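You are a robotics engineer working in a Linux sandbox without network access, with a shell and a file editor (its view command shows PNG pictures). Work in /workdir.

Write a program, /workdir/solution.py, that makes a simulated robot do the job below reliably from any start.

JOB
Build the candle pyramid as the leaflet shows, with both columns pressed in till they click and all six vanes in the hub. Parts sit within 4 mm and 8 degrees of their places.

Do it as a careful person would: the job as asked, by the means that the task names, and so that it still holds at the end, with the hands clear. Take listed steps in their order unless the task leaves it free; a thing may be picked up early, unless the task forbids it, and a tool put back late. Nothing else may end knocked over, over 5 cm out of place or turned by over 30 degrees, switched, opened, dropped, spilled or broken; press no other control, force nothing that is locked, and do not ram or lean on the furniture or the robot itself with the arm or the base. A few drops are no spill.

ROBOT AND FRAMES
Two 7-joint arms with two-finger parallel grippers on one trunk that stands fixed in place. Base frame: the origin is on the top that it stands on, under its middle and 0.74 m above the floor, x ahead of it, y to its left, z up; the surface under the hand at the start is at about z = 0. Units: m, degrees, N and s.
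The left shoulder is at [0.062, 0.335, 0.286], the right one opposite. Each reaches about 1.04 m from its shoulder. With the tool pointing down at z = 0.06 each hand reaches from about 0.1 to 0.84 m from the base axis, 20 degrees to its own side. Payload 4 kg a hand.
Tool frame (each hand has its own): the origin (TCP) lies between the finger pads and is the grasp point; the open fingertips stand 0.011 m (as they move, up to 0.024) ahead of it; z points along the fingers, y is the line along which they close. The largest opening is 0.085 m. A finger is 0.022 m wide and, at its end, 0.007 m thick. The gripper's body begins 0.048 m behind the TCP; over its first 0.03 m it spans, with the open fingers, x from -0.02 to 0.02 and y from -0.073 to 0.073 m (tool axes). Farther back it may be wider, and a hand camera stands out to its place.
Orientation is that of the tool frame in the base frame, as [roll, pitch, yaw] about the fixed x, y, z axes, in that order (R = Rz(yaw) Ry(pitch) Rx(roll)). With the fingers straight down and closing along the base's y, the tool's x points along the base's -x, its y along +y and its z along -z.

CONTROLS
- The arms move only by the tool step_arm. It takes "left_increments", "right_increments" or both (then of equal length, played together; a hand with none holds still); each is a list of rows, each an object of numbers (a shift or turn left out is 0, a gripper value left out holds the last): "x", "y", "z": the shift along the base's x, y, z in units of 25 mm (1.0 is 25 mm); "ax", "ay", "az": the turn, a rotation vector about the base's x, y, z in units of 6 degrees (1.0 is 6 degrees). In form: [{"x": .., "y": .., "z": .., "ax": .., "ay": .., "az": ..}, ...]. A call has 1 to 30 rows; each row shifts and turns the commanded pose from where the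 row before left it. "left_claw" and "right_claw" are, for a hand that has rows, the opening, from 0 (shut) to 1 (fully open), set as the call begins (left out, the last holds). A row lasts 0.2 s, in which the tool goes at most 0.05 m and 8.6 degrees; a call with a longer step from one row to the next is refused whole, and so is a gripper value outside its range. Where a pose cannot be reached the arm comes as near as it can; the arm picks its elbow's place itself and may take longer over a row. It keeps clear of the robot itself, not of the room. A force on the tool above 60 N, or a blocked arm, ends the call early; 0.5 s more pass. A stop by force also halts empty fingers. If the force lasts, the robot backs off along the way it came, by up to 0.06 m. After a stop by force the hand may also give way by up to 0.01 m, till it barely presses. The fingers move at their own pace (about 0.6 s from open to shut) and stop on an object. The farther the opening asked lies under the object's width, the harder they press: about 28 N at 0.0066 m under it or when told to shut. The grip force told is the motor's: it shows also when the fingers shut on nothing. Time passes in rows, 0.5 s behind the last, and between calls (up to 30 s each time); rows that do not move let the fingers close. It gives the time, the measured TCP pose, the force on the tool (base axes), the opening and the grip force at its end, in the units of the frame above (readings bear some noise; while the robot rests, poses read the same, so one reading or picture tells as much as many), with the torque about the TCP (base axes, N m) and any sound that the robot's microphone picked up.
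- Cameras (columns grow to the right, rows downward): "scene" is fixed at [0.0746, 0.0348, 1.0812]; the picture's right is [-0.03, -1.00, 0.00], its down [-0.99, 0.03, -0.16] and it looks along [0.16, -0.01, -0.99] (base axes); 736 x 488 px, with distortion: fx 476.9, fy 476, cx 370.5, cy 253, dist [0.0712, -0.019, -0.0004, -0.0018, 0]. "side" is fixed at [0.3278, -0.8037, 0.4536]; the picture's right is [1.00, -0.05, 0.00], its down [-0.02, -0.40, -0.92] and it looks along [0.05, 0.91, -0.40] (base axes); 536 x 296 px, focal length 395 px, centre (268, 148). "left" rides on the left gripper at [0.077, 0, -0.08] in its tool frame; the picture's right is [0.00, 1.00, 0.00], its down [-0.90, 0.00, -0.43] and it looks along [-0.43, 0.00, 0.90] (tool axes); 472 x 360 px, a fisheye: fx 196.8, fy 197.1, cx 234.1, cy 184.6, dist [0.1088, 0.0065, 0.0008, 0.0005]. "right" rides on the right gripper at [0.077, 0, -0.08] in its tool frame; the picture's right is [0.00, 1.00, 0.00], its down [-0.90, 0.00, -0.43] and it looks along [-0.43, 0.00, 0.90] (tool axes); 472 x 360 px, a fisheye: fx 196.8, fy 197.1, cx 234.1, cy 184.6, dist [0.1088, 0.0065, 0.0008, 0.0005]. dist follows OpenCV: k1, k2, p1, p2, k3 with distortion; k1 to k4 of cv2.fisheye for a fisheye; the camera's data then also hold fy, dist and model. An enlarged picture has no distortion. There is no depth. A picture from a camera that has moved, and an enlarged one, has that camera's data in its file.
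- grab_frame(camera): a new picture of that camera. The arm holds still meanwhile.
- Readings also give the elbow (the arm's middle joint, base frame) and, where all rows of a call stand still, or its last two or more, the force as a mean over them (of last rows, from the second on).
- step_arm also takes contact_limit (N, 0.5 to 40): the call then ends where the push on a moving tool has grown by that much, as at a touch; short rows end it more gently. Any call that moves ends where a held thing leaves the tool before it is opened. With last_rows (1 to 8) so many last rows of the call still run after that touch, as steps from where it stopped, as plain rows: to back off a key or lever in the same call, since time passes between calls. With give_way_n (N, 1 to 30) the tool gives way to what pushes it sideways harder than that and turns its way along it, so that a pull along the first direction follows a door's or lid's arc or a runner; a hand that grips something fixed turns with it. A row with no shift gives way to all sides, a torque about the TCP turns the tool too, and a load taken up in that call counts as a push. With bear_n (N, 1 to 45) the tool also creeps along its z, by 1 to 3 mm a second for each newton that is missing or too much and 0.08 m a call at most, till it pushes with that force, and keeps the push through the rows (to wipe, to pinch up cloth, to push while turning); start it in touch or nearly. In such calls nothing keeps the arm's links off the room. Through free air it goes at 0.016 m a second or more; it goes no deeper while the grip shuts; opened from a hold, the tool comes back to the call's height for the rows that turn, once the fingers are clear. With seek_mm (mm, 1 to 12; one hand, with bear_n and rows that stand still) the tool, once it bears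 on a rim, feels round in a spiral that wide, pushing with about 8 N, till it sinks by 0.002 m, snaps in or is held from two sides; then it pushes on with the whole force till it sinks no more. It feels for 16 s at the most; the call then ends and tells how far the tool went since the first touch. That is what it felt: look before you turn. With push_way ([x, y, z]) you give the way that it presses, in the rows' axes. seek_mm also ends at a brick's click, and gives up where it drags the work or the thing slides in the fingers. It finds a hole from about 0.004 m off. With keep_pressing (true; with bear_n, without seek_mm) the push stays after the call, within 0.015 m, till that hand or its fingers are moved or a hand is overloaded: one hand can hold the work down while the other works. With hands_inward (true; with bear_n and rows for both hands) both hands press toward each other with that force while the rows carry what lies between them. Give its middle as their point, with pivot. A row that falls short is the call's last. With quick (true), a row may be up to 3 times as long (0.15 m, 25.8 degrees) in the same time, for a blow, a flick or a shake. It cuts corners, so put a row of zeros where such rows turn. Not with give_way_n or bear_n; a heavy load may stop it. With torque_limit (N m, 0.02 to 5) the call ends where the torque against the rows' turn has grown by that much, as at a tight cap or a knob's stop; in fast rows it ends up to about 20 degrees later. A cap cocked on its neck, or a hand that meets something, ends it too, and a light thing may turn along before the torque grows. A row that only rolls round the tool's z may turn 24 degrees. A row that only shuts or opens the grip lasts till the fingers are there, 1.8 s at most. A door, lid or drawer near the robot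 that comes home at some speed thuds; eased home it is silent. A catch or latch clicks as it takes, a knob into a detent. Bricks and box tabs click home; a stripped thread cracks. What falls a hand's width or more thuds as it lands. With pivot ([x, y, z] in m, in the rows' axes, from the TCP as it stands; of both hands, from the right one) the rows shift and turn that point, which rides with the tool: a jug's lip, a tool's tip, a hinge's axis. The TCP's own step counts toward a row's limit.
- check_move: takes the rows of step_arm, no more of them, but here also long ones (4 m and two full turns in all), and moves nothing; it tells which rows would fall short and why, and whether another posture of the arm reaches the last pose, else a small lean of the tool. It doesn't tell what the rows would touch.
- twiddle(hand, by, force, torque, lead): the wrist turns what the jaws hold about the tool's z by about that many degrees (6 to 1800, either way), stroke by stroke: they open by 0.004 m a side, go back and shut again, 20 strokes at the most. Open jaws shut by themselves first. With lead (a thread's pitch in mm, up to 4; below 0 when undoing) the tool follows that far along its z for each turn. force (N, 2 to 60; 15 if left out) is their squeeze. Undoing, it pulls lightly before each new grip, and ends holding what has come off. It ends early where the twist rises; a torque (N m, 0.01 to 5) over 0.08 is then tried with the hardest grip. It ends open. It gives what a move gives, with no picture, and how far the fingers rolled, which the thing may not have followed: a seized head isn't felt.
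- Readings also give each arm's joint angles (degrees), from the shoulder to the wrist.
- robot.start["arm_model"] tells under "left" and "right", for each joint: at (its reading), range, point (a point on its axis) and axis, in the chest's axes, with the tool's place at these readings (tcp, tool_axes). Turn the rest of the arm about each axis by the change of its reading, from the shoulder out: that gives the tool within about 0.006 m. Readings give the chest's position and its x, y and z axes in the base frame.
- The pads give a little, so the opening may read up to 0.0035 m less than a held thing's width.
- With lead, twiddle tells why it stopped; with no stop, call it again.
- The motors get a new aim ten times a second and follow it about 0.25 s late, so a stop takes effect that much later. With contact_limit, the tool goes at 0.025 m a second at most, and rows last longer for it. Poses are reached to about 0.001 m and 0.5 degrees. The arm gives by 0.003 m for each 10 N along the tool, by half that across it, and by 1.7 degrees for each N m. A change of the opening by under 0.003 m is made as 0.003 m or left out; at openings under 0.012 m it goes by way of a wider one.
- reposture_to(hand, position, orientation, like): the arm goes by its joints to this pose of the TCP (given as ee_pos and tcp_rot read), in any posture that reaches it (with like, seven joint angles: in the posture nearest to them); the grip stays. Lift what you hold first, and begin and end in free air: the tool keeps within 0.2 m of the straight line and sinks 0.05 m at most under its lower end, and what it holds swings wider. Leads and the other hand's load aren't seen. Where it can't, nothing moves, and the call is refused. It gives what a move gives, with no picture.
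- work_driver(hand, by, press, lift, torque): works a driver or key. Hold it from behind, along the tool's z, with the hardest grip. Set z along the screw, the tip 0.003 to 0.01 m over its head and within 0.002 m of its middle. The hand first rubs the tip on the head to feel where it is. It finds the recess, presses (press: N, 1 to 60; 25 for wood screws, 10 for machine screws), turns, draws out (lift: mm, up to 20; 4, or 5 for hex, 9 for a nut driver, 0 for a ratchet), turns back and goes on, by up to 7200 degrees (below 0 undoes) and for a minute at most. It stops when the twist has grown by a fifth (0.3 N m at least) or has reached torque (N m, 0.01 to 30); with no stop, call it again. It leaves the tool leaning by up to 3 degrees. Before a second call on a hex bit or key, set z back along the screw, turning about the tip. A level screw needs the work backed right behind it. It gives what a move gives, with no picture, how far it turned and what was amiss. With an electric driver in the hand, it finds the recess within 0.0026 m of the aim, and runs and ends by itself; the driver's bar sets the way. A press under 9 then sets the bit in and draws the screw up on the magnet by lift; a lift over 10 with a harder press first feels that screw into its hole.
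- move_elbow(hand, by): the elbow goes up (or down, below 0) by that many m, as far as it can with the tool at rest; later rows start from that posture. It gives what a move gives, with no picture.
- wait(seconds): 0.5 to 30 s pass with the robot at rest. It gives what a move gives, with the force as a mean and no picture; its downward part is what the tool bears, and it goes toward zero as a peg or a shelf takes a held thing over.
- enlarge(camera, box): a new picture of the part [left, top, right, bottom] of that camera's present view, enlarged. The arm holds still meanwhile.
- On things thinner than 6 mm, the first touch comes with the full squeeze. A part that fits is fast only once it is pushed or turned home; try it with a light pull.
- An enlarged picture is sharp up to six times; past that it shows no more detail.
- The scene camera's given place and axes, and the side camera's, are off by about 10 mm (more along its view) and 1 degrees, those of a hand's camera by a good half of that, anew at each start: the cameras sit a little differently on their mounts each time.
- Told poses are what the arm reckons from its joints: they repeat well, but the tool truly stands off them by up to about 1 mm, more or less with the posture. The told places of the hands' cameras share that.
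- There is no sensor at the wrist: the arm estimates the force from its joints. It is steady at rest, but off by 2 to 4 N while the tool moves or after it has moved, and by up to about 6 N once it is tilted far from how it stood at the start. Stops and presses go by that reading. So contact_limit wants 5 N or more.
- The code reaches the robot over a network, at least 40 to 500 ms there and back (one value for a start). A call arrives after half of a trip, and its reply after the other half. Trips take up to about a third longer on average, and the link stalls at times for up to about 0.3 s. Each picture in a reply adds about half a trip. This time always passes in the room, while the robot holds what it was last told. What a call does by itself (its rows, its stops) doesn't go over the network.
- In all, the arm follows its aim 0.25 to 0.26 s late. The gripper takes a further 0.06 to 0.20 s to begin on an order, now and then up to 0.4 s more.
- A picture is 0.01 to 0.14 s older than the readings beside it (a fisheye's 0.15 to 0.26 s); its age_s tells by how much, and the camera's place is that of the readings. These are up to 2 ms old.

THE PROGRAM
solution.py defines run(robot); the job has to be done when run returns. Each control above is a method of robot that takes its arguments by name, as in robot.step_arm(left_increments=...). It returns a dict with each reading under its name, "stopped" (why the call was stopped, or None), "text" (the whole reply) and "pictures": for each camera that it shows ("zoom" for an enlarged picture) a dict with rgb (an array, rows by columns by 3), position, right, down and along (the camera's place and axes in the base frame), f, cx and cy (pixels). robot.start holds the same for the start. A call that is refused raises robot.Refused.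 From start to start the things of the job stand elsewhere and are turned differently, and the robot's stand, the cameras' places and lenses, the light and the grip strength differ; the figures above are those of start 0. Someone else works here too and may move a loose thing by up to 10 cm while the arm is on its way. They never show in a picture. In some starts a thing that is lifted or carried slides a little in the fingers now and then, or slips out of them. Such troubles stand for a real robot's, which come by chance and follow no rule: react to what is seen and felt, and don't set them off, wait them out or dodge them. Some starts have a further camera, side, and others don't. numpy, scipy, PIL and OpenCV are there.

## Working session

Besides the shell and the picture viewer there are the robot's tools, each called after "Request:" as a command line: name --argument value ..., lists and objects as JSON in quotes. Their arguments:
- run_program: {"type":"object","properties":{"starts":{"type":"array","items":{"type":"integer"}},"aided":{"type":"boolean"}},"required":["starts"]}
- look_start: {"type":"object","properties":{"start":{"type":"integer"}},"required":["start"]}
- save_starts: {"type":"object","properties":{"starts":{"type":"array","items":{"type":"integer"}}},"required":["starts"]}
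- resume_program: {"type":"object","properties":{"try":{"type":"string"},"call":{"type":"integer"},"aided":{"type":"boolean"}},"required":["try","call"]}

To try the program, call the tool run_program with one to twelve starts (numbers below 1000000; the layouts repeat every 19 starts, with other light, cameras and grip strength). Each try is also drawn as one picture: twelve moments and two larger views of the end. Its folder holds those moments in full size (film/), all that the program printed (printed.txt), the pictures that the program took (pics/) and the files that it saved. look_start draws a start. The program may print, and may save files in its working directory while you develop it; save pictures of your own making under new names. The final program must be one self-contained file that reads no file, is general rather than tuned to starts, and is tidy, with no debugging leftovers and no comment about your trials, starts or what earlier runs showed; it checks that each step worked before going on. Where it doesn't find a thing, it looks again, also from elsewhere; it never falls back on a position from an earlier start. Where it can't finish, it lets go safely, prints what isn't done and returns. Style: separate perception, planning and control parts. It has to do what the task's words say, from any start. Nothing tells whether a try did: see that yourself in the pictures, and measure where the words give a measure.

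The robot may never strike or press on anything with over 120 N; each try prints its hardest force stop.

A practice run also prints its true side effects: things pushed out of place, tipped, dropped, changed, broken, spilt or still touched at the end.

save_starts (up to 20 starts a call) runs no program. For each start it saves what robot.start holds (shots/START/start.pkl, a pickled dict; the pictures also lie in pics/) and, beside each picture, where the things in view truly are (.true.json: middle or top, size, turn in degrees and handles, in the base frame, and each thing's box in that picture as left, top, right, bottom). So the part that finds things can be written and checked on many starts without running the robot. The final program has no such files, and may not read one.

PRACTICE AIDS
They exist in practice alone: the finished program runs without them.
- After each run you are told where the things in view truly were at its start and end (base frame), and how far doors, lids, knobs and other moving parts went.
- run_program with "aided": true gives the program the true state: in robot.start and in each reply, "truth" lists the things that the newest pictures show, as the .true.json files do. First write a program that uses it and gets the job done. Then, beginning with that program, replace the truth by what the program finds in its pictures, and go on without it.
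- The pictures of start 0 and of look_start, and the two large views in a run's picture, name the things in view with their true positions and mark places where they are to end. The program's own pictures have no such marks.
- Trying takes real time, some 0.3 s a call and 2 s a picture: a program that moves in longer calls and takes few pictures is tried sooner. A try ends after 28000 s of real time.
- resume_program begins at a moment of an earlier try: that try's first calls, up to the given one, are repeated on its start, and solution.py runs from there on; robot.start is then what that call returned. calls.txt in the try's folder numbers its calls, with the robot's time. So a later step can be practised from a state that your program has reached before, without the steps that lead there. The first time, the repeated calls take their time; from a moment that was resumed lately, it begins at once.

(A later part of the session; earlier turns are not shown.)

```bash
cd /workdir && ls -la . src dev view runs shots | head -150 && wc -l src/* dev/*.py
```

```text
.:
total 52
drwxr-xr-x  9 agent agent  4096 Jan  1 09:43 .
drwxr-xr-x 22 root  root   4096 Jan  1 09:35 ..
drwxr-xr-x  2 agent agent  4096 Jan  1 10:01 dev
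drwxr-xr-x  2 agent agent  4096 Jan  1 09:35 pics
drwxr-xr-x 12 agent agent  4096 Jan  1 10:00 runs
drwxr-xr-x 21 agent agent  4096 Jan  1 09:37 shots
-rw-r--r--  1 agent agent 12521 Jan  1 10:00 solution.py
drwxr-xr-x  2 agent agent  4096 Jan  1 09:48 src
drwxr-xr-x  3 agent agent  4096 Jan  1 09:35 start0
drwxr-xr-x  2 agent agent  4096 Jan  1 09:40 view

dev:
total 92
drwxr-xr-x 2 agent agent 4096 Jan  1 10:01 .
drwxr-xr-x 9 agent agent 4096 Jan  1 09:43 ..
-rw-r--r-- 1 agent agent 2957 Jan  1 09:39 base.py
-rw-r--r-- 1 agent agent 1862 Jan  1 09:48 c1.py
-rw-r--r-- 1 agent agent 1008 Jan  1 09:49 c2.py
-rw-r--r-- 1 agent agent 1502 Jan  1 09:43 e1.py
-rw-r--r-- 1 agent agent 1780 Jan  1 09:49 e2.py
-rw-r--r-- 1 agent agent 3353 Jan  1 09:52 e3.py
-rw-r--r-- 1 agent agent 1816 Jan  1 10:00 e4.py
-rw-r--r-- 1 agent agent 4235 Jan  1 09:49 exp.py
-rw-r--r-- 1 agent agent 1125 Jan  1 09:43 k0.py
-rw-r--r-- 1 agent agent 1273 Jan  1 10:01 k1.py
-rw-r--r-- 1 agent agent 3268 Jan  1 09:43 kin.py
-rw-r--r-- 1 agent agent  177 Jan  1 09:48 load.py
-rw-r--r-- 1 agent agent  620 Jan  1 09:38 mont.py
-rw-r--r-- 1 agent agent 4858 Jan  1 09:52 tools.py
-rw-r--r-- 1 agent agent  583 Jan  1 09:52 v1.py
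-rw-r--r-- 1 agent agent 1136 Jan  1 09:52 v2.py
-rw-r--r-- 1 agent agent  337 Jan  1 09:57 v3.py
-rw-r--r-- 1 agent agent 1130 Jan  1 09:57 v4.py
-rw-r--r-- 1 agent agent 2753 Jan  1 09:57 v5.py

runs:
total 48
drwxr-xr-x 12 agent agent 4096 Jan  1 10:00 .
drwxr-xr-x  9 agent agent 4096 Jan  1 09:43 ..
drwxr-xr-x  3 agent agent 4096 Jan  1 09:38 002_start1
drwxr-xr-x  4 agent agent 4096 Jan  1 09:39 003_start0
drwxr-xr-x  4 agent agent 4096 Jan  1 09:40 004_start0
drwxr-xr-x  4 agent agent 4096 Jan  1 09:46 005_start0
drwxr-xr-x  4 agent agent 4096 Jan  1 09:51 006_start0
drwxr-xr-x  4 agent agent 4096 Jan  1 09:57 007_start0
drwxr-xr-x  4 agent agent 4096 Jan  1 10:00 008_start0
drwxr-xr-x  4 agent agent 4096 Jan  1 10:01 008_start1
drwxr-xr-x  4 agent agent 4096 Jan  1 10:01 008_start2
drwxr-xr-x  4 agent agent 4096 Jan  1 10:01 008_start3

shots:
total 84
drwxr-xr-x 21 agent agent 4096 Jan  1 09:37 .
drwxr-xr-x  9 agent agent 4096 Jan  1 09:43 ..
drwxr-xr-x  3 agent agent 4096 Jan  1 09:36 0
drwxr-xr-x  3 agent agent 4096 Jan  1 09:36 1
drwxr-xr-x  3 agent agent 4096 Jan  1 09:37 10
drwxr-xr-x  3 agent agent 4096 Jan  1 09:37 11
drwxr-xr-x  3 agent agent 4096 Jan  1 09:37 12
drwxr-xr-x  3 agent agent 4096 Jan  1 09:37 13
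drwxr-xr-x  3 agent agent 4096 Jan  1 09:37 14
drwxr-xr-x  3 agent agent 4096 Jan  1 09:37 15
drwxr-xr-x  3 agent agent 4096 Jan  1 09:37 16
drwxr-xr-x  3 agent agent 4096 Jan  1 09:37 17
drwxr-xr-x  3 agent agent 4096 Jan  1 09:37 18
drwxr-xr-x  3 agent agent 4096 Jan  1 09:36 2
drwxr-xr-x  3 agent agent 4096 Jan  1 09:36 3
drwxr-xr-x  3 agent agent 4096 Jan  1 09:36 4
drwxr-xr-x  3 agent agent 4096 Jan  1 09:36 5
drwxr-xr-x  3 agent agent 4096 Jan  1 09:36 6
drwxr-xr-x  3 agent agent 4096 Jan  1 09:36 7
drwxr-xr-x  3 agent agent 4096 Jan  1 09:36 8
drwxr-xr-x  3 agent agent 4096 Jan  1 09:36 9

src:
total 32
drwxr-xr-x 2 agent agent  4096 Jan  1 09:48 .
drwxr-xr-x 9 agent agent  4096 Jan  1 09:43 ..
-rw-r--r-- 1 agent agent  3202 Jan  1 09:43 a_geometry.py
-rw-r--r-- 1 agent agent  5628 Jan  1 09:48 b_shapes_core.py
-rw-r--r-- 1 agent agent 10904 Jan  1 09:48 d_fit.py

view:
total 11472
drwxr-xr-x 2 agent agent    4096 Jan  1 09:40 .
drwxr-xr-x 9 agent agent    4096 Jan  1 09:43 ..
-rw-r--r-- 1 agent agent  739435 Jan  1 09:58 a.png
-rw-r--r-- 1 agent agent 1319297 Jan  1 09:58 b.png
-rw-r--r-- 1 agent agent 3400551 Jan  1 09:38 m1.png
-rw-r--r-- 1 agent agent 3437213 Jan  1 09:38 m2.png
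-rw-r--r-- 1 agent agent 2829790 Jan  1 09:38 m3.png
  114 src/a_geometry.py
  118 src/b_shapes_core.py
  204 src/d_fit.py
   58 dev/base.py
   28 dev/c1.py
   14 dev/c2.py
   24 dev/e1.py
   32 dev/e2.py
   52 dev/e3.py
   35 dev/e4.py
   73 dev/exp.py
   23 dev/k0.py
   28 dev/k1.py
   58 dev/kin.py
    5 dev/load.py
   12 dev/mont.py
   78 dev/tools.py
   11 dev/v1.py
   21 dev/v2.py
    5 dev/v3.py
   16 dev/v4.py
   33 dev/v5.py
 1042 total
```

```bash
cd /workdir && cat src/a_geometry.py src/b_shapes_core.py src/d_fit.py
```

```text
"""Builds the candle pyramid of the leaflet with a two-armed robot.

The file has these parts, in this order: geometry, the shapes of the kit, perception, planning, control, the job.
Lengths are in metres and angles in degrees, unless a name or a docstring says otherwise.
"""
import itertools
import math

import cv2
import numpy as np
from scipy import ndimage
from scipy.spatial import ConvexHull, cKDTree
from scipy.spatial.transform import Rotation

# ======================================================================================================================
# Geometry
# ======================================================================================================================

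MM = 0.001
X, Y, Z = np.eye(3)
HANDS = ("left", "right")


def unit(v):
    v = np.asarray(v, float)
    return v / np.maximum(np.linalg.norm(v, axis=-1, keepdims=True), 1e-12)


def norm(v):
    return np.linalg.norm(v, axis=-1)


def wrap(angle, period=360.0):
    return (angle + period / 2) % period - period / 2


def heading(v):
    return math.degrees(math.atan2(v[1], v[0]))


def angle_between(a, b):
    return math.degrees(math.acos(np.clip(unit(a) @ unit(b), -1, 1)))


def turn(axis, angle):
    """The rotation matrix about an axis."""
    x, y, z = unit(axis)
    c, s = math.cos(math.radians(angle)), math.sin(math.radians(angle))
    k = np.array([[0, -z, y], [z, 0, -x], [-y, x, 0]])
    return np.eye(3) + s * k + (1 - c) * k @ k


def turn_onto(a, b):
    """The least rotation that takes direction a to direction b."""
    axis = np.cross(a, b)
    if norm(axis) < 1e-9:
        axis = np.cross(a, X if abs(unit(a)[0]) < 0.9 else Y)
    return turn(axis, angle_between(a, b))


def rotation_vector(rot):
    return Rotation.from_matrix(rot).as_rotvec(degrees=True)


def pose(place=(0, 0, 0), rot=None):
    out = np.eye(4)
    out[:3, 3] = place
    if rot is not None:
        out[:3, :3] = rot
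    return out


def spin(angle):
    """The pose that turns about z."""
    return pose(rot=turn(Z, angle))


def inverse(t):
    return pose(-t[:3, :3].T @ t[:3, 3], t[:3, :3].T)


def carry(t, points):
    """Points given in frame t, in the frame that t is given in."""
    return np.asarray(points) @ t[:3, :3].T + t[:3, 3]


def shifted(t, by):
    return pose(t[:3, 3] + by, t[:3, :3])


def nudged(t, step):
    """A pose moved by (shift in metres, rotation vector in radians) in its own axes."""
    return t @ pose(step[:3], Rotation.from_rotvec(step[3:]).as_matrix())


def difference(a, b):
    """The step with which nudged takes pose a to pose b."""
    d = inverse(a) @ b
    return np.concatenate([d[:3, 3], Rotation.from_matrix(d[:3, :3]).as_rotvec()])


def between(a, b, share):
    rot = Rotation.from_rotvec(share * Rotation.from_matrix(b[:3, :3] @ a[:3, :3].T).as_rotvec()).as_matrix()
    return pose(a[:3, 3] + share * (b[:3, 3] - a[:3, 3]), rot @ a[:3, :3])


def lean(t):
    """How far a pose's z is off the vertical."""
    return angle_between(t[:3, 2], Z)


def ring(radius, count, phase=0.0, z=0.0):
    a = np.radians(phase + 360.0 * np.arange(count) / count)
    return np.stack([radius * np.cos(a), radius * np.sin(a), np.full(count, z)], 1)


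# ======================================================================================================================
# Shapes: things are unions of convex solids, with holes marked on their faces
# ======================================================================================================================

OUTLINE, CREASE, RIM = 0, 1, 2


class Solid:
    """The convex hull of some points."""

    def __init__(self, points, colour):
        self.colour = colour
        self.hull = ConvexHull(points)
        self.corners = self.hull.points[self.hull.vertices]
        self.planes = self.hull.equations[np.unique(self.hull.equations.round(5), axis=0, return_index=True)[1]]
        self.middle = (self.corners.min(0) + self.corners.max(0)) / 2
        self.radius = norm(self.corners - self.middle).max()

    def edges(self):
        """Both ends of each edge, and the normals of the faces that meet there."""
        hull = self.hull
        face, corner = np.nonzero(hull.neighbors > np.arange(len(hull.neighbors))[:, None])
        one, other = hull.equations[face, :3], hull.equations[hull.neighbors[face, corner], :3]
        ends = [hull.points[hull.simplices[face, (corner + k) % 3]] for k in (1, 2)]
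        real = (one * other).sum(1) < 0.9999
        return ends[0][real], ends[1][real], one[real], other[real]

    def hides(self, eye, points, margin):
        """Which points lie behind this solid, grown by the margin."""
        rays = points - eye
        share = np.clip(((self.middle - eye) * rays).sum(1) / (rays * rays).sum(1), 0, 1)
        near = np.flatnonzero(norm(eye + share[:, None] * rays - self.middle) < self.radius + abs(margin))
        hidden = np.zeros(len(points), bool)
        if len(near):
            start = self.planes[:, :3] @ eye + self.planes[:, 3] - margin
            rate = rays[near] @ self.planes[:, :3].T
            cross = -start / np.where(np.abs(rate) < 1e-12, 1e-12, rate)
            enter = np.where(rate < 0, cross, 0).max(1)
            hidden[near] = enter < np.where(rate >= 0, cross, 1).min(1)
        return hidden


def turned(profile, colour, at=(0, 0), sides=36):
    """A solid turned about z from a convex profile of (radius, height) in millimetres."""
    points = np.vstack([ring(r, sides, z=z) for r, z in profile])
    return Solid((points + [at[0], at[1], 0]) * MM, colour)


def rounded(radius, middle, low, high, count=9, stretch=1.0):
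    """The profile of a ball between two latitudes."""
    return [(radius * math.cos(a), middle + stretch * radius * math.sin(a))
            for a in np.radians(np.linspace(low, high, count))]


def prism(outline, low, high, colour, frame=np.eye(4)):
    """A solid from a convex outline in x and y and two heights, in millimetres."""
    points = [(x, y, z) for x, y in outline for z in (low, high)]
    return Solid(carry(frame, np.array(points) * MM), colour)


def oblong(length, width, corner=0.0):
    """The outline of a rectangle with round corners."""
    return [(math.copysign(length / 2 - corner, x) + corner * x, math.copysign(width / 2 - corner, y) + corner * y)
            for x, y, _ in ring(1, 24, 7.5)]


def block(xs, ys, zs, colour="dark"):
    return prism(list(itertools.product(xs, ys)), *zs, colour)


def round_hole(x, y, z, width, way=1):
    """A hole's rim in millimetres, and whether it opens along z or against it."""
    return (ring(width / 2, 24, z=z) + [x, y, 0]) * MM, way


def square_hole(x, y, z, width, yaw=0.0):
    return (ring(width / math.sqrt(2), 4, 45 + yaw, z) + [x, y, 0]) * MM, 1


class Shape:
    """A rigid thing, with points along all edges that a camera may see."""

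    def __init__(self, name, solids, holes=(), spacing=0.7 * MM):
        self.name, self.solids, self.holes = name, solids, holes
        self.corners = np.vstack([solid.corners for solid in solids])
        self.middle = (self.corners.min(0) + self.corners.max(0)) / 2
        self.radius = norm(self.corners - self.middle).max()
        lines = []
        for index, solid in enumerate(solids):
            a, b, one, other = solid.edges()
            lines.append((a, b, one, other, one + other, np.full(len(a), index)))
        for rim, way in holes:
            face, following = np.tile(way * Z, (len(rim), 1)), np.roll(rim, 1, 0)
            lines.append((rim, following, face, face, (rim + following) / 2 - rim.mean(0), np.full(len(rim), -1)))
        a, b, one, other, outward, owner = (np.concatenate(column) for column in zip(*lines))
        counts = np.ceil(norm(b - a) / spacing).astype(int)
        line = np.repeat(np.arange(len(a)), counts)
        share = (np.arange(len(line)) - np.repeat(np.cumsum(counts) - counts, counts) + 0.5) / counts[line]
        self.points = a[line] + share[:, None] * (b - a)[line]
        self.tangents, self.outward, self.owner = unit(b - a)[line], unit(outward)[line], owner[line]
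        self.faces = one[line], other[line]
        self.sharp = ((one * other).sum(1) < math.cos(math.radians(50)))[line]

    def candidates(self, eye):
        """The edge points that face an eye, and their kinds."""
        rays = eye - self.points
        one, other = ((face * rays).sum(1) > 0 for face in self.faces)
        kinds = np.where(self.owner < 0, RIM, np.where(one != other, OUTLINE, CREASE))
        index = np.flatnonzero((one != other) | (one & other & (self.sharp | (self.owner < 0))))
        return index, kinds[index]

    def hides(self, eye, points, margin):
        hidden = np.zeros(len(points), bool)
        for solid in self.solids:
            hidden |= solid.hides(eye, points, margin)
        return hidden


# ======================================================================================================================
# Perception 1: fitting shapes to the edges in pictures
# ======================================================================================================================

class Unknown:
    """A pose to be estimated. Its doubt is given as shifts in mm and turns in degrees, in its parent's axes."""

    def __init__(self, value, shift, twist):
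        self.value, self.prior = value.copy(), value.copy()
        doubt = np.concatenate([np.broadcast_to(shift, 3) * MM, np.radians(np.broadcast_to(twist, 3))])
        self.weight = np.kron(np.eye(2), value[:3, :3]) / doubt[:, None]
        self.spread = np.linalg.inv(self.weight.T @ self.weight)


def through(chain):
    """The product of a chain of poses and unknowns."""
    out = np.eye(4)
    for link in chain:
        out = out @ (link.value if isinstance(link, Unknown) else link)
    return out


class Picture:
    """A picture without distortion; its chain takes points of the base frame into the camera's frame."""

    def __init__(self, data, chain):
        self.rgb, self.chain = data["rgb"], chain
        self.focal, self.centre = data["f"], np.array([data["cx"], data["cy"]])
        self.size = np.array(self.rgb.shape[1::-1])
        self.smooth = cv2.GaussianBlur(self.rgb.astype(np.float32), (0, 0), 0.9)
        self._flow = None

    @property
    def camera(self):
        return inverse(through(self.chain))

    def pixels(self, seen):
        """Where points of the camera's frame lie in the picture."""
        return self.focal * seen[..., :2] / np.maximum(seen[..., 2:], 1e-3) + self.centre

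    def project(self, points):
        return self.pixels(carry(through(self.chain), points))

    def rays(self, pixels):
        flat = (np.asarray(pixels, float) - self.centre) / self.focal
        return unit(np.concatenate([flat, np.ones_like(flat[..., :1])], -1)) @ self.camera[:3, :3].T

    def at_height(self, pixels, height):
        rays, eye = self.rays(pixels), self.camera[:3, 3]
        return eye + rays * (height - eye[2]) / np.minimum(rays[..., 2:], -1e-3)

    def shows(self, pixels, border=3):
        return ((pixels > border) & (pixels < self.size - 1 - border)).all(-1)

    def sample(self, pixels, image=None):
        grid = pixels.astype(np.float32)
        return cv2.remap(self.smooth if image is None else image, grid[..., 0], grid[..., 1], cv2.INTER_LINEAR,
                         borderMode=cv2.BORDER_REPLICATE)

    def flow(self):
        """Each pixel's edge as its doubled angle's cosine and sine, faded where it is weak, and its brightening."""
        if self._flow is None:
            image = cv2.GaussianBlur(self.smooth, (0, 0), 0.9)
            gx, gy = (cv2.Sobel(image, cv2.CV_32F, *d) / 8 for d in ((1, 0), (0, 1)))
            xx, yy, xy = (gx * gx).sum(2), (gy * gy).sum(2), (gx * gy).sum(2)
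            floor = 6 * np.median(xx + yy) + 6
            fade = 1 / (xx + yy + floor)
            root = np.sqrt(fade / 3)
            self._flow = np.dstack([(xx - yy) * fade, 2 * xy * fade, gx.sum(2) * root, gy.sum(2) * root])
        return self._flow


class Sighting:
    """A shape in a picture. The chain places it in the base frame; blockers are (shape, pose) that may hide it."""

    def __init__(self, picture, shape, chain, blockers=(), own_chain=False):
        self.picture, self.shape, self.blockers = picture, shape, blockers
        self.chain = list(chain) if own_chain else picture.chain + list(chain)
        self.offset = np.zeros(2)
        self.points = self.normals = self.targets = np.zeros((0, 3))
        self.support = 0.0

    def trace(self, spacing=4.0):
        """Chooses the edge points that the picture should show."""
        shape, picture, to_camera = self.shape, self.picture, through(self.chain)
        eye = inverse(to_camera)[:3, 3]
        index, kinds = shape.candidates(eye)
        seen = carry(to_camera, shape.points[index])
        pixels = picture.pixels(seen)
        keep = np.flatnonzero(picture.shows(pixels + self.offset) & (seen[:, 2] > 0.02))
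        cells = (pixels[keep] // spacing).astype(int) @ [1, 4096] * 64 + shape.owner[index[keep]]
        keep = keep[np.unique(cells, return_index=True)[1]]
        keep = keep[~shape.hides(eye, shape.points[index[keep]], -0.04 * MM)]
        camera = picture.camera
        for other, where in self.blockers:
            to_other = inverse(where) @ camera
            keep = keep[~other.hides(to_other[:3, 3], carry(to_other, seen[keep]), 0.7 * MM)]
        self.index, self.kinds, self.pixels = index[keep], kinds[keep], pixels[keep]
        self.points = shape.points[self.index]
        along, outward = (picture.pixels(carry(to_camera, self.points + 1e-4 * way[self.index])) - self.pixels
                          for way in (shape.tangents, shape.outward))
        normals = unit(along[:, ::-1] * [1, -1])
        self.normals = normals * np.where((normals * outward).sum(1) < 0, -1, 1)[:, None]
        self.depth = np.median(seen[keep, 2]) if len(keep) else 1.0
        return len(keep)

    def agreement(self, shifts):
        """For each shift in pixels, how well the picture's edges lie along the shape's, from 0 to 1."""
        step = max(1, len(self.points) // 160)
        pixels, (nx, ny), kinds = self.pixels[::step], self.normals[::step].T, self.kinds[::step]
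        flow = self.picture.sample(pixels[None] + shifts[:, None], self.picture.flow())
        along = np.maximum(flow[..., 0] * (nx * nx - ny * ny) + flow[..., 1] * 2 * nx * ny, 0) ** 2
        along *= (kinds != RIM) | (flow[..., 2] * nx + flow[..., 3] * ny > 0)
        weights = np.where(kinds == CREASE, 0.4, 1.0)
        return along @ weights / weights.sum()

    def slide(self, reach):
        """Finds the shift in the picture, of up to reach in metres, at which the edges agree best."""
        self.offset = np.zeros(2)
        if self.trace() < 12:
            return 0.0
        radius = min(reach * self.picture.focal / self.depth, 150)
        steps = np.arange(-(radius // 2.5), radius // 2.5 + 1) * 2.5
        shifts = np.stack(np.meshgrid(steps, steps), -1).reshape(-1, 2)
        shifts = shifts[norm(shifts) <= radius + 1]
        scores = self.agreement(shifts) * (1 - 0.15 * (norm(shifts) / max(radius, 1)) ** 2)
        self.offset = shifts[scores.argmax()]
        return scores.max()

    def match(self, reach):
        """Looks along each edge point's normal, reach pixels either way, for the picture's edge."""
        if self.trace() < 12:
            self.points, self.support = self.points[:0], 0.0
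            return
        steps = np.arange(-reach - 1, reach + 1.01, 0.5)
        starts, tangents = self.pixels + self.offset, self.normals[:, ::-1] * [1, -1]
        lines = starts[:, None] + steps[None, :, None] * self.normals[:, None]
        colours = sum(self.picture.sample(lines + k * tangents[:, None]) for k in (-1.5, 0, 1.5)) / 3
        change = colours[:, 2:] - colours[:, :-2]
        strength = norm(change) * ((self.kinds != RIM)[:, None] | (change.sum(2) > 0))
        peaks = (strength[:, 1:-1] >= strength[:, :-2]) & (strength[:, 1:-1] > strength[:, 2:])
        merit = peaks * np.sqrt(strength[:, 1:-1]) * np.exp(-0.5 * (steps[2:-2] / (0.7 * reach)) ** 2)
        best, rows = merit.argmax(1) + 1, np.arange(len(starts))
        before, top, after = (strength[rows, best + k] for k in (-1, 0, 1))
        found = steps[best + 1] + 0.25 * (after - before) / np.maximum(2 * top - before - after, 1e-6)
        self.weights = (merit.max(1) > 0) * top ** 4 / (top ** 4 + 7.0 ** 4) * np.where(self.kinds == CREASE, 0.5, 1)
        self.targets = starts + np.clip(found, -reach, reach)[:, None] * self.normals
        self.offset = np.zeros(2)

    def errors(self):
        """How far each edge point is off its match, in pixels, and the derivatives by each unknown of the chain."""
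        seen = carry(through(self.chain), self.points)
        errors = ((self.picture.pixels(seen) - self.targets) * self.normals).sum(1)
        flat = (self.normals * seen[:, :2]).sum(1) / seen[:, 2]
        slope = np.column_stack([self.normals, -flat]) * self.picture.focal / seen[:, 2:]
        derivatives = []
        for k, link in enumerate(self.chain):
            if isinstance(link, Unknown):
                local = slope @ through(self.chain[:k + 1])[:3, :3]
                arms = carry(through(self.chain[k + 1:]), self.points)
                derivatives.append((link, np.hstack([local, np.cross(arms, local)])))
        return errors, derivatives


def fit(sightings, unknowns, reach=0.0, rounds=(7, 5, 3.5, 2.5, 2.5)):
    """Moves the unknowns till the shapes lie on the pictures' edges, from up to reach off; gives the mean support."""
    columns = {id(unknown): slice(6 * k, 6 * k + 6) for k, unknown in enumerate(unknowns)}
    if reach:
        for sighting in sightings:
            sighting.slide(reach)
    for pixels in rounds:
        for sighting in sightings:
            sighting.match(pixels)
        for scale in (None, 0.4 * pixels, 0.3 * pixels, 0.3 * pixels):
            normal, pull = np.zeros((6 * len(unknowns),) * 2), np.zeros(6 * len(unknowns))
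            for unknown in unknowns:
                at, information = columns[id(unknown)], unknown.weight.T @ unknown.weight
                normal[at, at] += information
                pull[at] += information @ difference(unknown.prior, unknown.value)
            for sighting in (s for s in sightings if len(s.points)):
                errors, derivatives = sighting.errors()
                if scale is None and pixels != rounds[0]:
                    scale = 0.4 * pixels
                weights = sighting.weights / (1 + (errors / (scale or 1e3)) ** 2) ** 2
                weights = weights * 50 / (len(errors) + 50) / (0.22 * pixels) ** 2
                jacobian = np.zeros((len(errors), len(pull)))
                for unknown, derivative in derivatives:
                    if id(unknown) in columns:
                        jacobian[:, columns[id(unknown)]] += derivative
                normal += jacobian.T @ (weights[:, None] * jacobian)
                pull += jacobian.T @ (weights * errors)
            spread = np.linalg.inv(normal)
            step = -spread @ pull
            for unknown in unknowns:
                at = columns[id(unknown)]
                unknown.value, unknown.spread = nudged(unknown.value, step[at]), spread[at, at]
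    for sighting in (s for s in sightings if len(s.points)):
        close = np.abs(sighting.errors()[0]) < 1.2
        worth = np.where(sighting.kinds == CREASE, 0.5, 1)
        sighting.support = float(sighting.weights @ close / worth.sum())
    counts = np.array([len(s.points) for s in sightings])
    return float(counts @ [s.support for s in sightings] / max(counts.sum(), 1))
```

```bash
cd /workdir && cat dev/kin.py dev/exp.py dev/tools.py dev/load.py dev/k1.py
```

```text
class Kinematics:
    """One arm: shoulder, elbow and wrist as a ball joint, a hinge and a ball joint."""

    def __init__(self, model, chest):
        points, axes, frame = np.array(model["point"]), unit(model["axis"]), np.eye(4)
        straight = []
        for point, axis, at in zip(points, axes, model["at"]):
            straight.append((carry(frame, point), frame[:3, :3] @ axis))
            rot = turn(axis, -at)
            frame = frame @ pose(point - rot @ point, rot)
        self.signs = np.array([np.sign(axis[2 if i % 2 == 0 else 1]) for i, (_, axis) in enumerate(straight)])
        heights = [point[2] for point, _ in straight]
        self.shoulder = np.array([straight[0][0][0], straight[0][0][1], heights[1]]) + chest
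        self.upper, self.fore = heights[3] - heights[1], heights[5] - heights[3]
        self.hand = carry(frame, model["tcp"])[2] - heights[5]
        self.limits = np.array(model["range"])

    def forward(self, joints):
        """The tool's pose, the elbow and the wrist."""
        q = np.asarray(joints) * self.signs
        rot = turn(Z, q[0]) @ turn(Y, q[1])
        elbow = self.shoulder + self.upper * rot[:, 2]
        rot = rot @ turn(Z, q[2]) @ turn(Y, q[3])
        wrist = elbow + self.fore * rot[:, 2]
        rot = rot @ turn(Z, q[4]) @ turn(Y, q[5]) @ turn(Z, q[6] + 180)
        return pose(wrist + self.hand * rot[:, 2], rot), elbow, wrist

    @staticmethod
    def _ball(rots, flip):
        """The z, y, z angles of rotations, with the y angle of the given sign."""
        bend = flip * np.arccos(np.clip(rots[:, 2, 2], -1, 1))
        return np.degrees([np.arctan2(flip * rots[:, 1, 2], flip * rots[:, 0, 2]), bend,
                           np.arctan2(flip * rots[:, 2, 1], -flip * rots[:, 2, 0])]).T

    def postures(self, tool, swings):
        """The joint angles [4, swings, 7] and the elbows for a tool pose; a swing of 0 has the elbow highest."""
        wrist = tool[:3, 3] - self.hand * tool[:3, 2]
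        span = norm(wrist - self.shoulder)
        cos_bend = (span ** 2 - self.upper ** 2 - self.fore ** 2) / (2 * self.upper * self.fore)
        if abs(cos_bend) >= 1:
            return None, None
        way = (wrist - self.shoulder) / span
        up = unit(Z - way[2] * way)
        along = (span ** 2 + self.upper ** 2 - self.fore ** 2) / (2 * span)
        a = np.radians(swings)[:, None]
        out = np.cos(a) * up + np.sin(a) * np.cross(way, up)
        elbows = self.shoulder + along * way + math.sqrt(self.upper ** 2 - along ** 2) * out
        upper, fore, hinge = unit(elbows - self.shoulder), unit(wrist - elbows), np.cross(out, way)
        at_shoulder = np.stack([np.cross(hinge, upper), hinge, upper], 2)
        at_wrist = np.stack([np.cross(hinge, fore), hinge, fore], 1) @ (tool[:3, :3] * [-1, -1, 1])
        bend = np.full((len(swings), 1), math.degrees(math.acos(cos_bend)))
        joints = [np.hstack([self._ball(at_shoulder, a), bend, self._ball(at_wrist, b)])
                  for a in (1, -1) for b in (1, -1)]
        return np.array(joints) * self.signs, elbows

    def slack(self, joints):
        """How far the joint nearest to an end of its range is from it."""
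        return np.minimum(joints - self.limits[:, 0], self.limits[:, 1] - joints).min(-1)
import pickle, time, os, sys
np.set_printoptions(precision=4,suppress=True,linewidth=200)
DOWN=np.diag([-1.,1.,-1.])
MOUNT=pose([0.077,0,-0.08],turn(Y,-25.5)@np.array([[0,-1,0],[1,0,0],[0,0,1.]]))
def toolrot(yaw,tilt=0):
    # camera side points toward heading yaw ; tilt>0 lowers the camera side
    return turn(Z,yaw+180)@turn(Y,-tilt)@DOWN
class E:
    def __init__(s,robot):
        s.r=robot; s.last=dict(robot.start); s.log=[]
        m=robot.start.get('arm_model') or pickle.load(open('/workdir/shots/0/start.pkl','rb'))['arm_model']
        s.k={h:Kinematics(m[h],np.array(robot.start['chest position'])) for h in HANDS}
    def T(s,h): return pose(s.last[h+'_ee_pos'],Rotation.from_euler('xyz',s.last[h+'_tcp_rot'],degrees=True).as_matrix())
    def upd(s,r):
        s.last.update(r)
        ex=[l for l in r['text'].split('\n') if not l.startswith(('left_','right_','t:','chest','left joints','right joints','stops so far'))]
        if ex or r['stopped']: print('  >>',r['stopped'],ex)
        return r
    def rows(s,T0,T,step=0.045,rot=8):
        d=T[:3,3]-T0[:3,3]; rv=rotation_vector(T[:3,:3]@T0[:3,:3].T)
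        n=int(max(1,math.ceil(norm(d)/step),math.ceil(norm(rv)/rot)))
        return [dict(zip(['x','y','z','ax','ay','az'],[float(v) for v in list(d/n/0.025)+list(rv/n/6)]))]*n
    def go(s,h,T,claw=None,step=0.045,still=0,**kw):
        rows=s.rows(s.T(h),T,step)+[{}]*still
        while rows:
            a={h+'_increments':rows[:30]}; rows=rows[30:]
            if claw is not None: a[h+'_claw']=claw
            r=s.upd(s.r.step_arm(**a,**kw))
            if r['stopped']: break
        return r
    def by(s,h,d,**kw): return s.go(h,shifted(s.T(h),np.array(d)),**kw)
    def claw(s,h,w,n=1): return s.upd(s.r.step_arm(**{h+'_increments':[{}]*n,h+'_claw':w/0.085}))
    def ik(s,h,T):
        sw=np.arange(-80,81,10.); q,el=s.k[h].postures(T,sw)
        if q is None: return None
        sl=s.k[h].slack(q); c=np.abs(sw)[None]*0.5+np.abs(q-np.array(s.last[h+'_joint angles'])).sum(-1)*0.1+np.maximum(0,25-sl)*3+1e4*(sl<2)
        i=np.unravel_index(c.argmin(),c.shape)
        return q[i] if c[i]<1e4 else None
    def rep(s,h,T):
        q=s.ik(h,T)
        if q is None: print('no ik',h,T[:3,3]); return False
        t=s.last['t']
        try: r=s.upd(s.r.reposture_to(hand=h,position=T[:3,3].tolist(),orientation=Rotation.from_matrix(T[:3,:3]).as_euler('xyz',degrees=True).tolist(),like=q.tolist()))
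        except s.r.Refused as e: print('refused',e); return False
        if s.verbose: print('rep',h,'dt %.1f'%(r['t']-t),q.round(0),np.round(r[h+'_joint angles']-q,0),(difference(T,s.T(h))*[1e3,1e3,1e3,57,57,57]).round(1))
        return True
    verbose=True
    def trans(s,h,T,zs=0.27):
        c=s.T(h)
        if c[2,3]<zs-0.01: s.by(h,[0,0,zs-c[2,3]])
        if not s.rep(h,shifted(T,[0,0,max(0,zs-T[2,3])])): return False
        s.go(h,T,still=1); return True
    def cam(s,h): return s.T(h)@MOUNT
    def zoom(s,h,P,radius,name):
        c=carry(inverse(s.cam(h)),P); r=np.hypot(c[0],c[1]); th=math.atan2(r,c[2]); td=th*(1+0.1088*th**2+0.0065*th**4)
        u,v=196.8*td*c[0]/r+234.1,197.1*td*c[1]/r+184.6; half=max(25,200*math.atan(radius/norm(c)))
        box=[int(max(0,u-half)),int(max(0,v-half)),int(min(472,u+half)),int(min(360,v+half))]
        return s.box(h,box,name)
    def box(s,h,box,name):
        t=time.time()
        r=s.r.enlarge(camera=h,box=box) if box else s.r.grab_frame(camera=h)
        p=dict(list(r['pictures'].values())[0]); p.update(name=name,hand=h,box=box,T={k:s.T(k) for k in HANDS},opening={k:s.last[k+'_opening'] for k in HANDS},dt=time.time()-t)
        s.log.append(p); return p
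    def viewpose(s,P,yaw,elev,dist,off=8):
        # camera sits toward heading yaw of P, elev degrees above it
        R=toolrot(yaw,64.5+off-elev); d=turn(Z,yaw)@np.array([math.cos(math.radians(elev)),0,math.sin(math.radians(elev))])
        return pose(np.array(P)+dist*d-R@MOUNT[:3,3],R)
    def look(s,h,P,yaw,elev,dist,radius,name,off=8,direct=False):
        T=s.viewpose(P,yaw,elev,dist,off)
        if direct: s.go(h,T,still=1)
        elif not s.trans(h,T): return
        return s.zoom(h,P,radius,name)
    def dump(s,f='log.pkl'): pickle.dump(s.log,open(f,'wb'))
import pickle,sys,os,time
sys.path.insert(0,'/workdir/dev')
from mont import mont
np.set_printoptions(precision=3,suppress=True,linewidth=200)
MOUNT=pose([0.077,0,-0.08],turn(Y,-25.5)@np.array([[0,-1,0],[1,0,0],[0,0,1.]]))
def camT(p):
    R=np.stack([p['right'],p['down'],p['along']],1); U,_,V=np.linalg.svd(R); return pose(p['position'],U@V)
def dd(a,b): return difference(a,b)*[1e3,1e3,1e3,57.3,57.3,57.3]
def overlay(pic,ss,scale=1,flip=False):
    im=cv2.resize(pic.rgb[:,:,::-1].copy(),None,fx=scale,fy=scale,interpolation=cv2.INTER_CUBIC)
    for s in ss:
        if s.picture is not pic or not len(s.points): continue
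        px=pic.pixels(carry(through(s.chain),s.points))
        try: ok=(np.abs(s.errors()[0])<1.2)&(s.weights>0.2)
        except Exception: ok=np.ones(len(px),bool)
        for (u,v),o in zip(px,ok): cv2.circle(im,(int(((u+.5)*scale-.5)*16),int(((v+.5)*scale-.5)*16)),14,(255,80,0) if o else (255,0,255),-1,cv2.LINE_AA,4)
    return im[::-1,::-1].copy() if flip else im
def refine(make,params,free,ss,unknowns,its=4,rounds=(4,3,2.5),verbose=True):
    """dev: fit shape parameters (mm or degrees) together with the unknown poses"""
    for it in range(its):
        sh=make(**params)
        mine=[s for s in ss if s.shape.name==sh.name]
        for s in mine: s.shape=sh
        fit(ss,unknowns,0,rounds)
        alt=[make(**{**params,k:params[k]+0.05}) for k in free]
        col={id(u):slice(6*k,6*k+6) for k,u in enumerate(unknowns)}; n=6*len(unknowns)
        H=np.zeros((n+len(free),)*2); g=np.zeros(n+len(free))
        for u in unknowns:
            a=col[id(u)]; I=u.weight.T@u.weight; H[a,a]+=I; g[a]+=I@difference(u.prior,u.value)
        H[n:,n:]+=np.eye(len(free))*1.0
        for s in ss:
            if not len(s.points): continue
            s.match(rounds[0])
            e,D=s.errors(); J=np.zeros((len(e),len(g)))
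            for u,d in D:
                if id(u) in col: J[:,col[id(u)]]+=d
            if s in mine:
                T=through(s.chain); p0=s.picture.pixels(carry(T,s.points))
                for k,a in enumerate(alt):
                    if not hasattr(a,'tree'): a.tree=cKDTree(np.hstack([a.points,0.003*a.outward,0.01*a.owner[:,None]]))
                    j=a.tree.query(np.hstack([s.points,0.003*sh.outward[s.index],0.01*sh.owner[s.index,None]]))[1]
                    d=a.points[j]-s.points; t=a.tangents[j]; d-=t*(d*t).sum(1)[:,None]
                    J[:,n+k]=np.clip(((s.picture.pixels(carry(T,s.points+d))-p0)*s.normals).sum(1)/0.05,-12,12)
            w=s.weights/(1+(e/(0.4*rounds[0]))**2)**2*50/(len(e)+50)/0.3
            H+=J.T@(w[:,None]*J); g+=J.T@(w*e)
        C=np.linalg.inv(H); st=-C@g
        for u in unknowns: u.value=nudged(u.value,st[col[id(u)]])
        for k,f in enumerate(free): params[f]+=float(np.clip(st[n+k],-1.5,1.5))
    sh=make(**params)
    for s in mine: s.shape=sh
    sup=fit(ss,unknowns,0,rounds)
    if verbose: print(sh.name,'support %.2f'%sup,' '.join(f'{f}={params[f]:.2f}({math.sqrt(C[n+k,n+k]):.2f})' for k,f in enumerate(free)))
    return sh
MERR={'left':[0.25,-1.28,3.2,-0.25,0.09,-0.2],'right':[3.07,-0.2,-2.8,0.36,0.05,-0.21]}
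OFF={'left':[0.39,-0.79,-0.54],'right':[-0.47,0.35,0]}
def mount0(h): return nudged(MOUNT,np.array(MERR[h])/[1e3,1e3,1e3,57.3,57.3,57.3])
def pic0(p,w=None):
    h=p['hand']; return Picture(p,[inverse(mount0(h))]+([w] if w else [])+[inverse(p['T'][h]),pose(np.array(OFF[h])*1e-3)])
def ortho(pic,T,xr,yr,res,grid=5,lab=2):
    """resample the picture on the plane z=0 of T; ranges in mm"""
    xs=np.arange(xr[0],xr[1],res); ys=np.arange(yr[1],yr[0],-res)
    G=np.stack([*np.meshgrid(xs,ys),np.zeros((len(ys),len(xs)))],-1)*1e-3
    px=pic.project(carry(T,G.reshape(-1,3))).reshape(len(ys),len(xs),2).astype(np.float32)
    im=cv2.remap(pic.rgb[:,:,::-1].copy(),px[...,0],px[...,1],cv2.INTER_CUBIC); ov=im.copy()
    for x in np.arange(math.ceil(xr[0]/grid)*grid,xr[1],grid):
        u=int(round((x-xr[0])/res)); cv2.line(ov,(u,0),(u,len(ys)),(255,255,0),1)
    for y in np.arange(math.ceil(yr[0]/grid)*grid,yr[1],grid):
        v=int(round((yr[1]-y)/res)); cv2.line(ov,(0,v),(len(xs),v),(255,255,0),1)
    im=cv2.addWeighted(im,0.75,ov,0.25,0)
    for x in np.arange(math.ceil(xr[0]/grid/lab)*grid*lab,xr[1],grid*lab): cv2.putText(im,'%g'%x,(int((x-xr[0])/res)-8,len(ys)-3),0,0.4,(255,0,0),1)
    for y in np.arange(math.ceil(yr[0]/grid/lab)*grid*lab,yr[1],grid*lab): cv2.putText(im,'%g'%y,(1,int((yr[1]-y)/res)+4),0,0.4,(255,0,0),1)
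    return im
def facing(pic,P):
    d=pic.camera[:3,3]-P; d[2]=0; d=unit(d); return pose(P,np.stack([np.cross(Z,d),Z,d],1))
def hcat(ims,out):
    h=max(i.shape[0] for i in ims); cv2.imwrite(out,np.hstack([np.pad(i,((0,h-i.shape[0]),(0,4),(0,0))) for i in ims]))
import inspect
def defaults(f): return {k:float(v.default) for k,v in inspect.signature(f).parameters.items()}
import glob as _g
def load(*files):
    g={}
    for f in files: exec(compile(open('/workdir/'+f).read(),f,'exec'),g)
    return {k:v for k,v in g.items() if k!='__builtins__'}
from load import load
globals().update(load('src/a_geometry.py','dev/kin.py'))
import pickle
np.set_printoptions(precision=0,suppress=True,linewidth=200)
def jac(k,q):
    T=k.forward(q)[0]; J=np.zeros((6,7))
    for i in range(7):
        d=np.array(q,float); d[i]+=0.01; T2=k.forward(d)[0]
        J[:3,i]=(T2[:3,3]-T[:3,3])/np.radians(0.01); J[3:,i]=rotation_vector(T2[:3,:3]@T[:3,:3].T)/0.01
    return T,J
def follow(k,q,T1,n=40):
    T0=k.forward(q)[0]; q=np.array(q,float)
    for s in np.linspace(0,1,n)[1:]:
        G=between(T0,T1,s)
        for _ in range(2):
            T,J=jac(k,q); e=np.r_[G[:3,3]-T[:3,3],np.radians(rotation_vector(G[:3,:3]@T[:3,:3].T))]
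            q+=np.degrees(np.linalg.pinv(J)@e)
    return q
def swing(k,q):
    T,el,w=k.forward(q); way=unit(w-k.shoulder); up=unit(Z-way[2]*way); d=el-k.shoulder
    return math.degrees(math.atan2(d@np.cross(way,up),d@up))
if __name__=='__main__':
  for st in range(3):
    mv,m=pickle.load(open(f'../runs/008_start{st}/moves.pkl','rb'))
    K={h:Kinematics(m[h],np.array([0,0,.2858])) for h in HANDS}
    for h,q0,T0,t0,q1,T1,t1 in mv:
        k=K[h]; qp=follow(k,q0,T1)
        print(st,h[0],q0,'->',q1,'pinv',qp,'swing %.0f %.0f pinv %.0f'%(swing(k,q0),swing(k,q1),swing(k,qp)),'dt %.1f'%(t1-t0))
```

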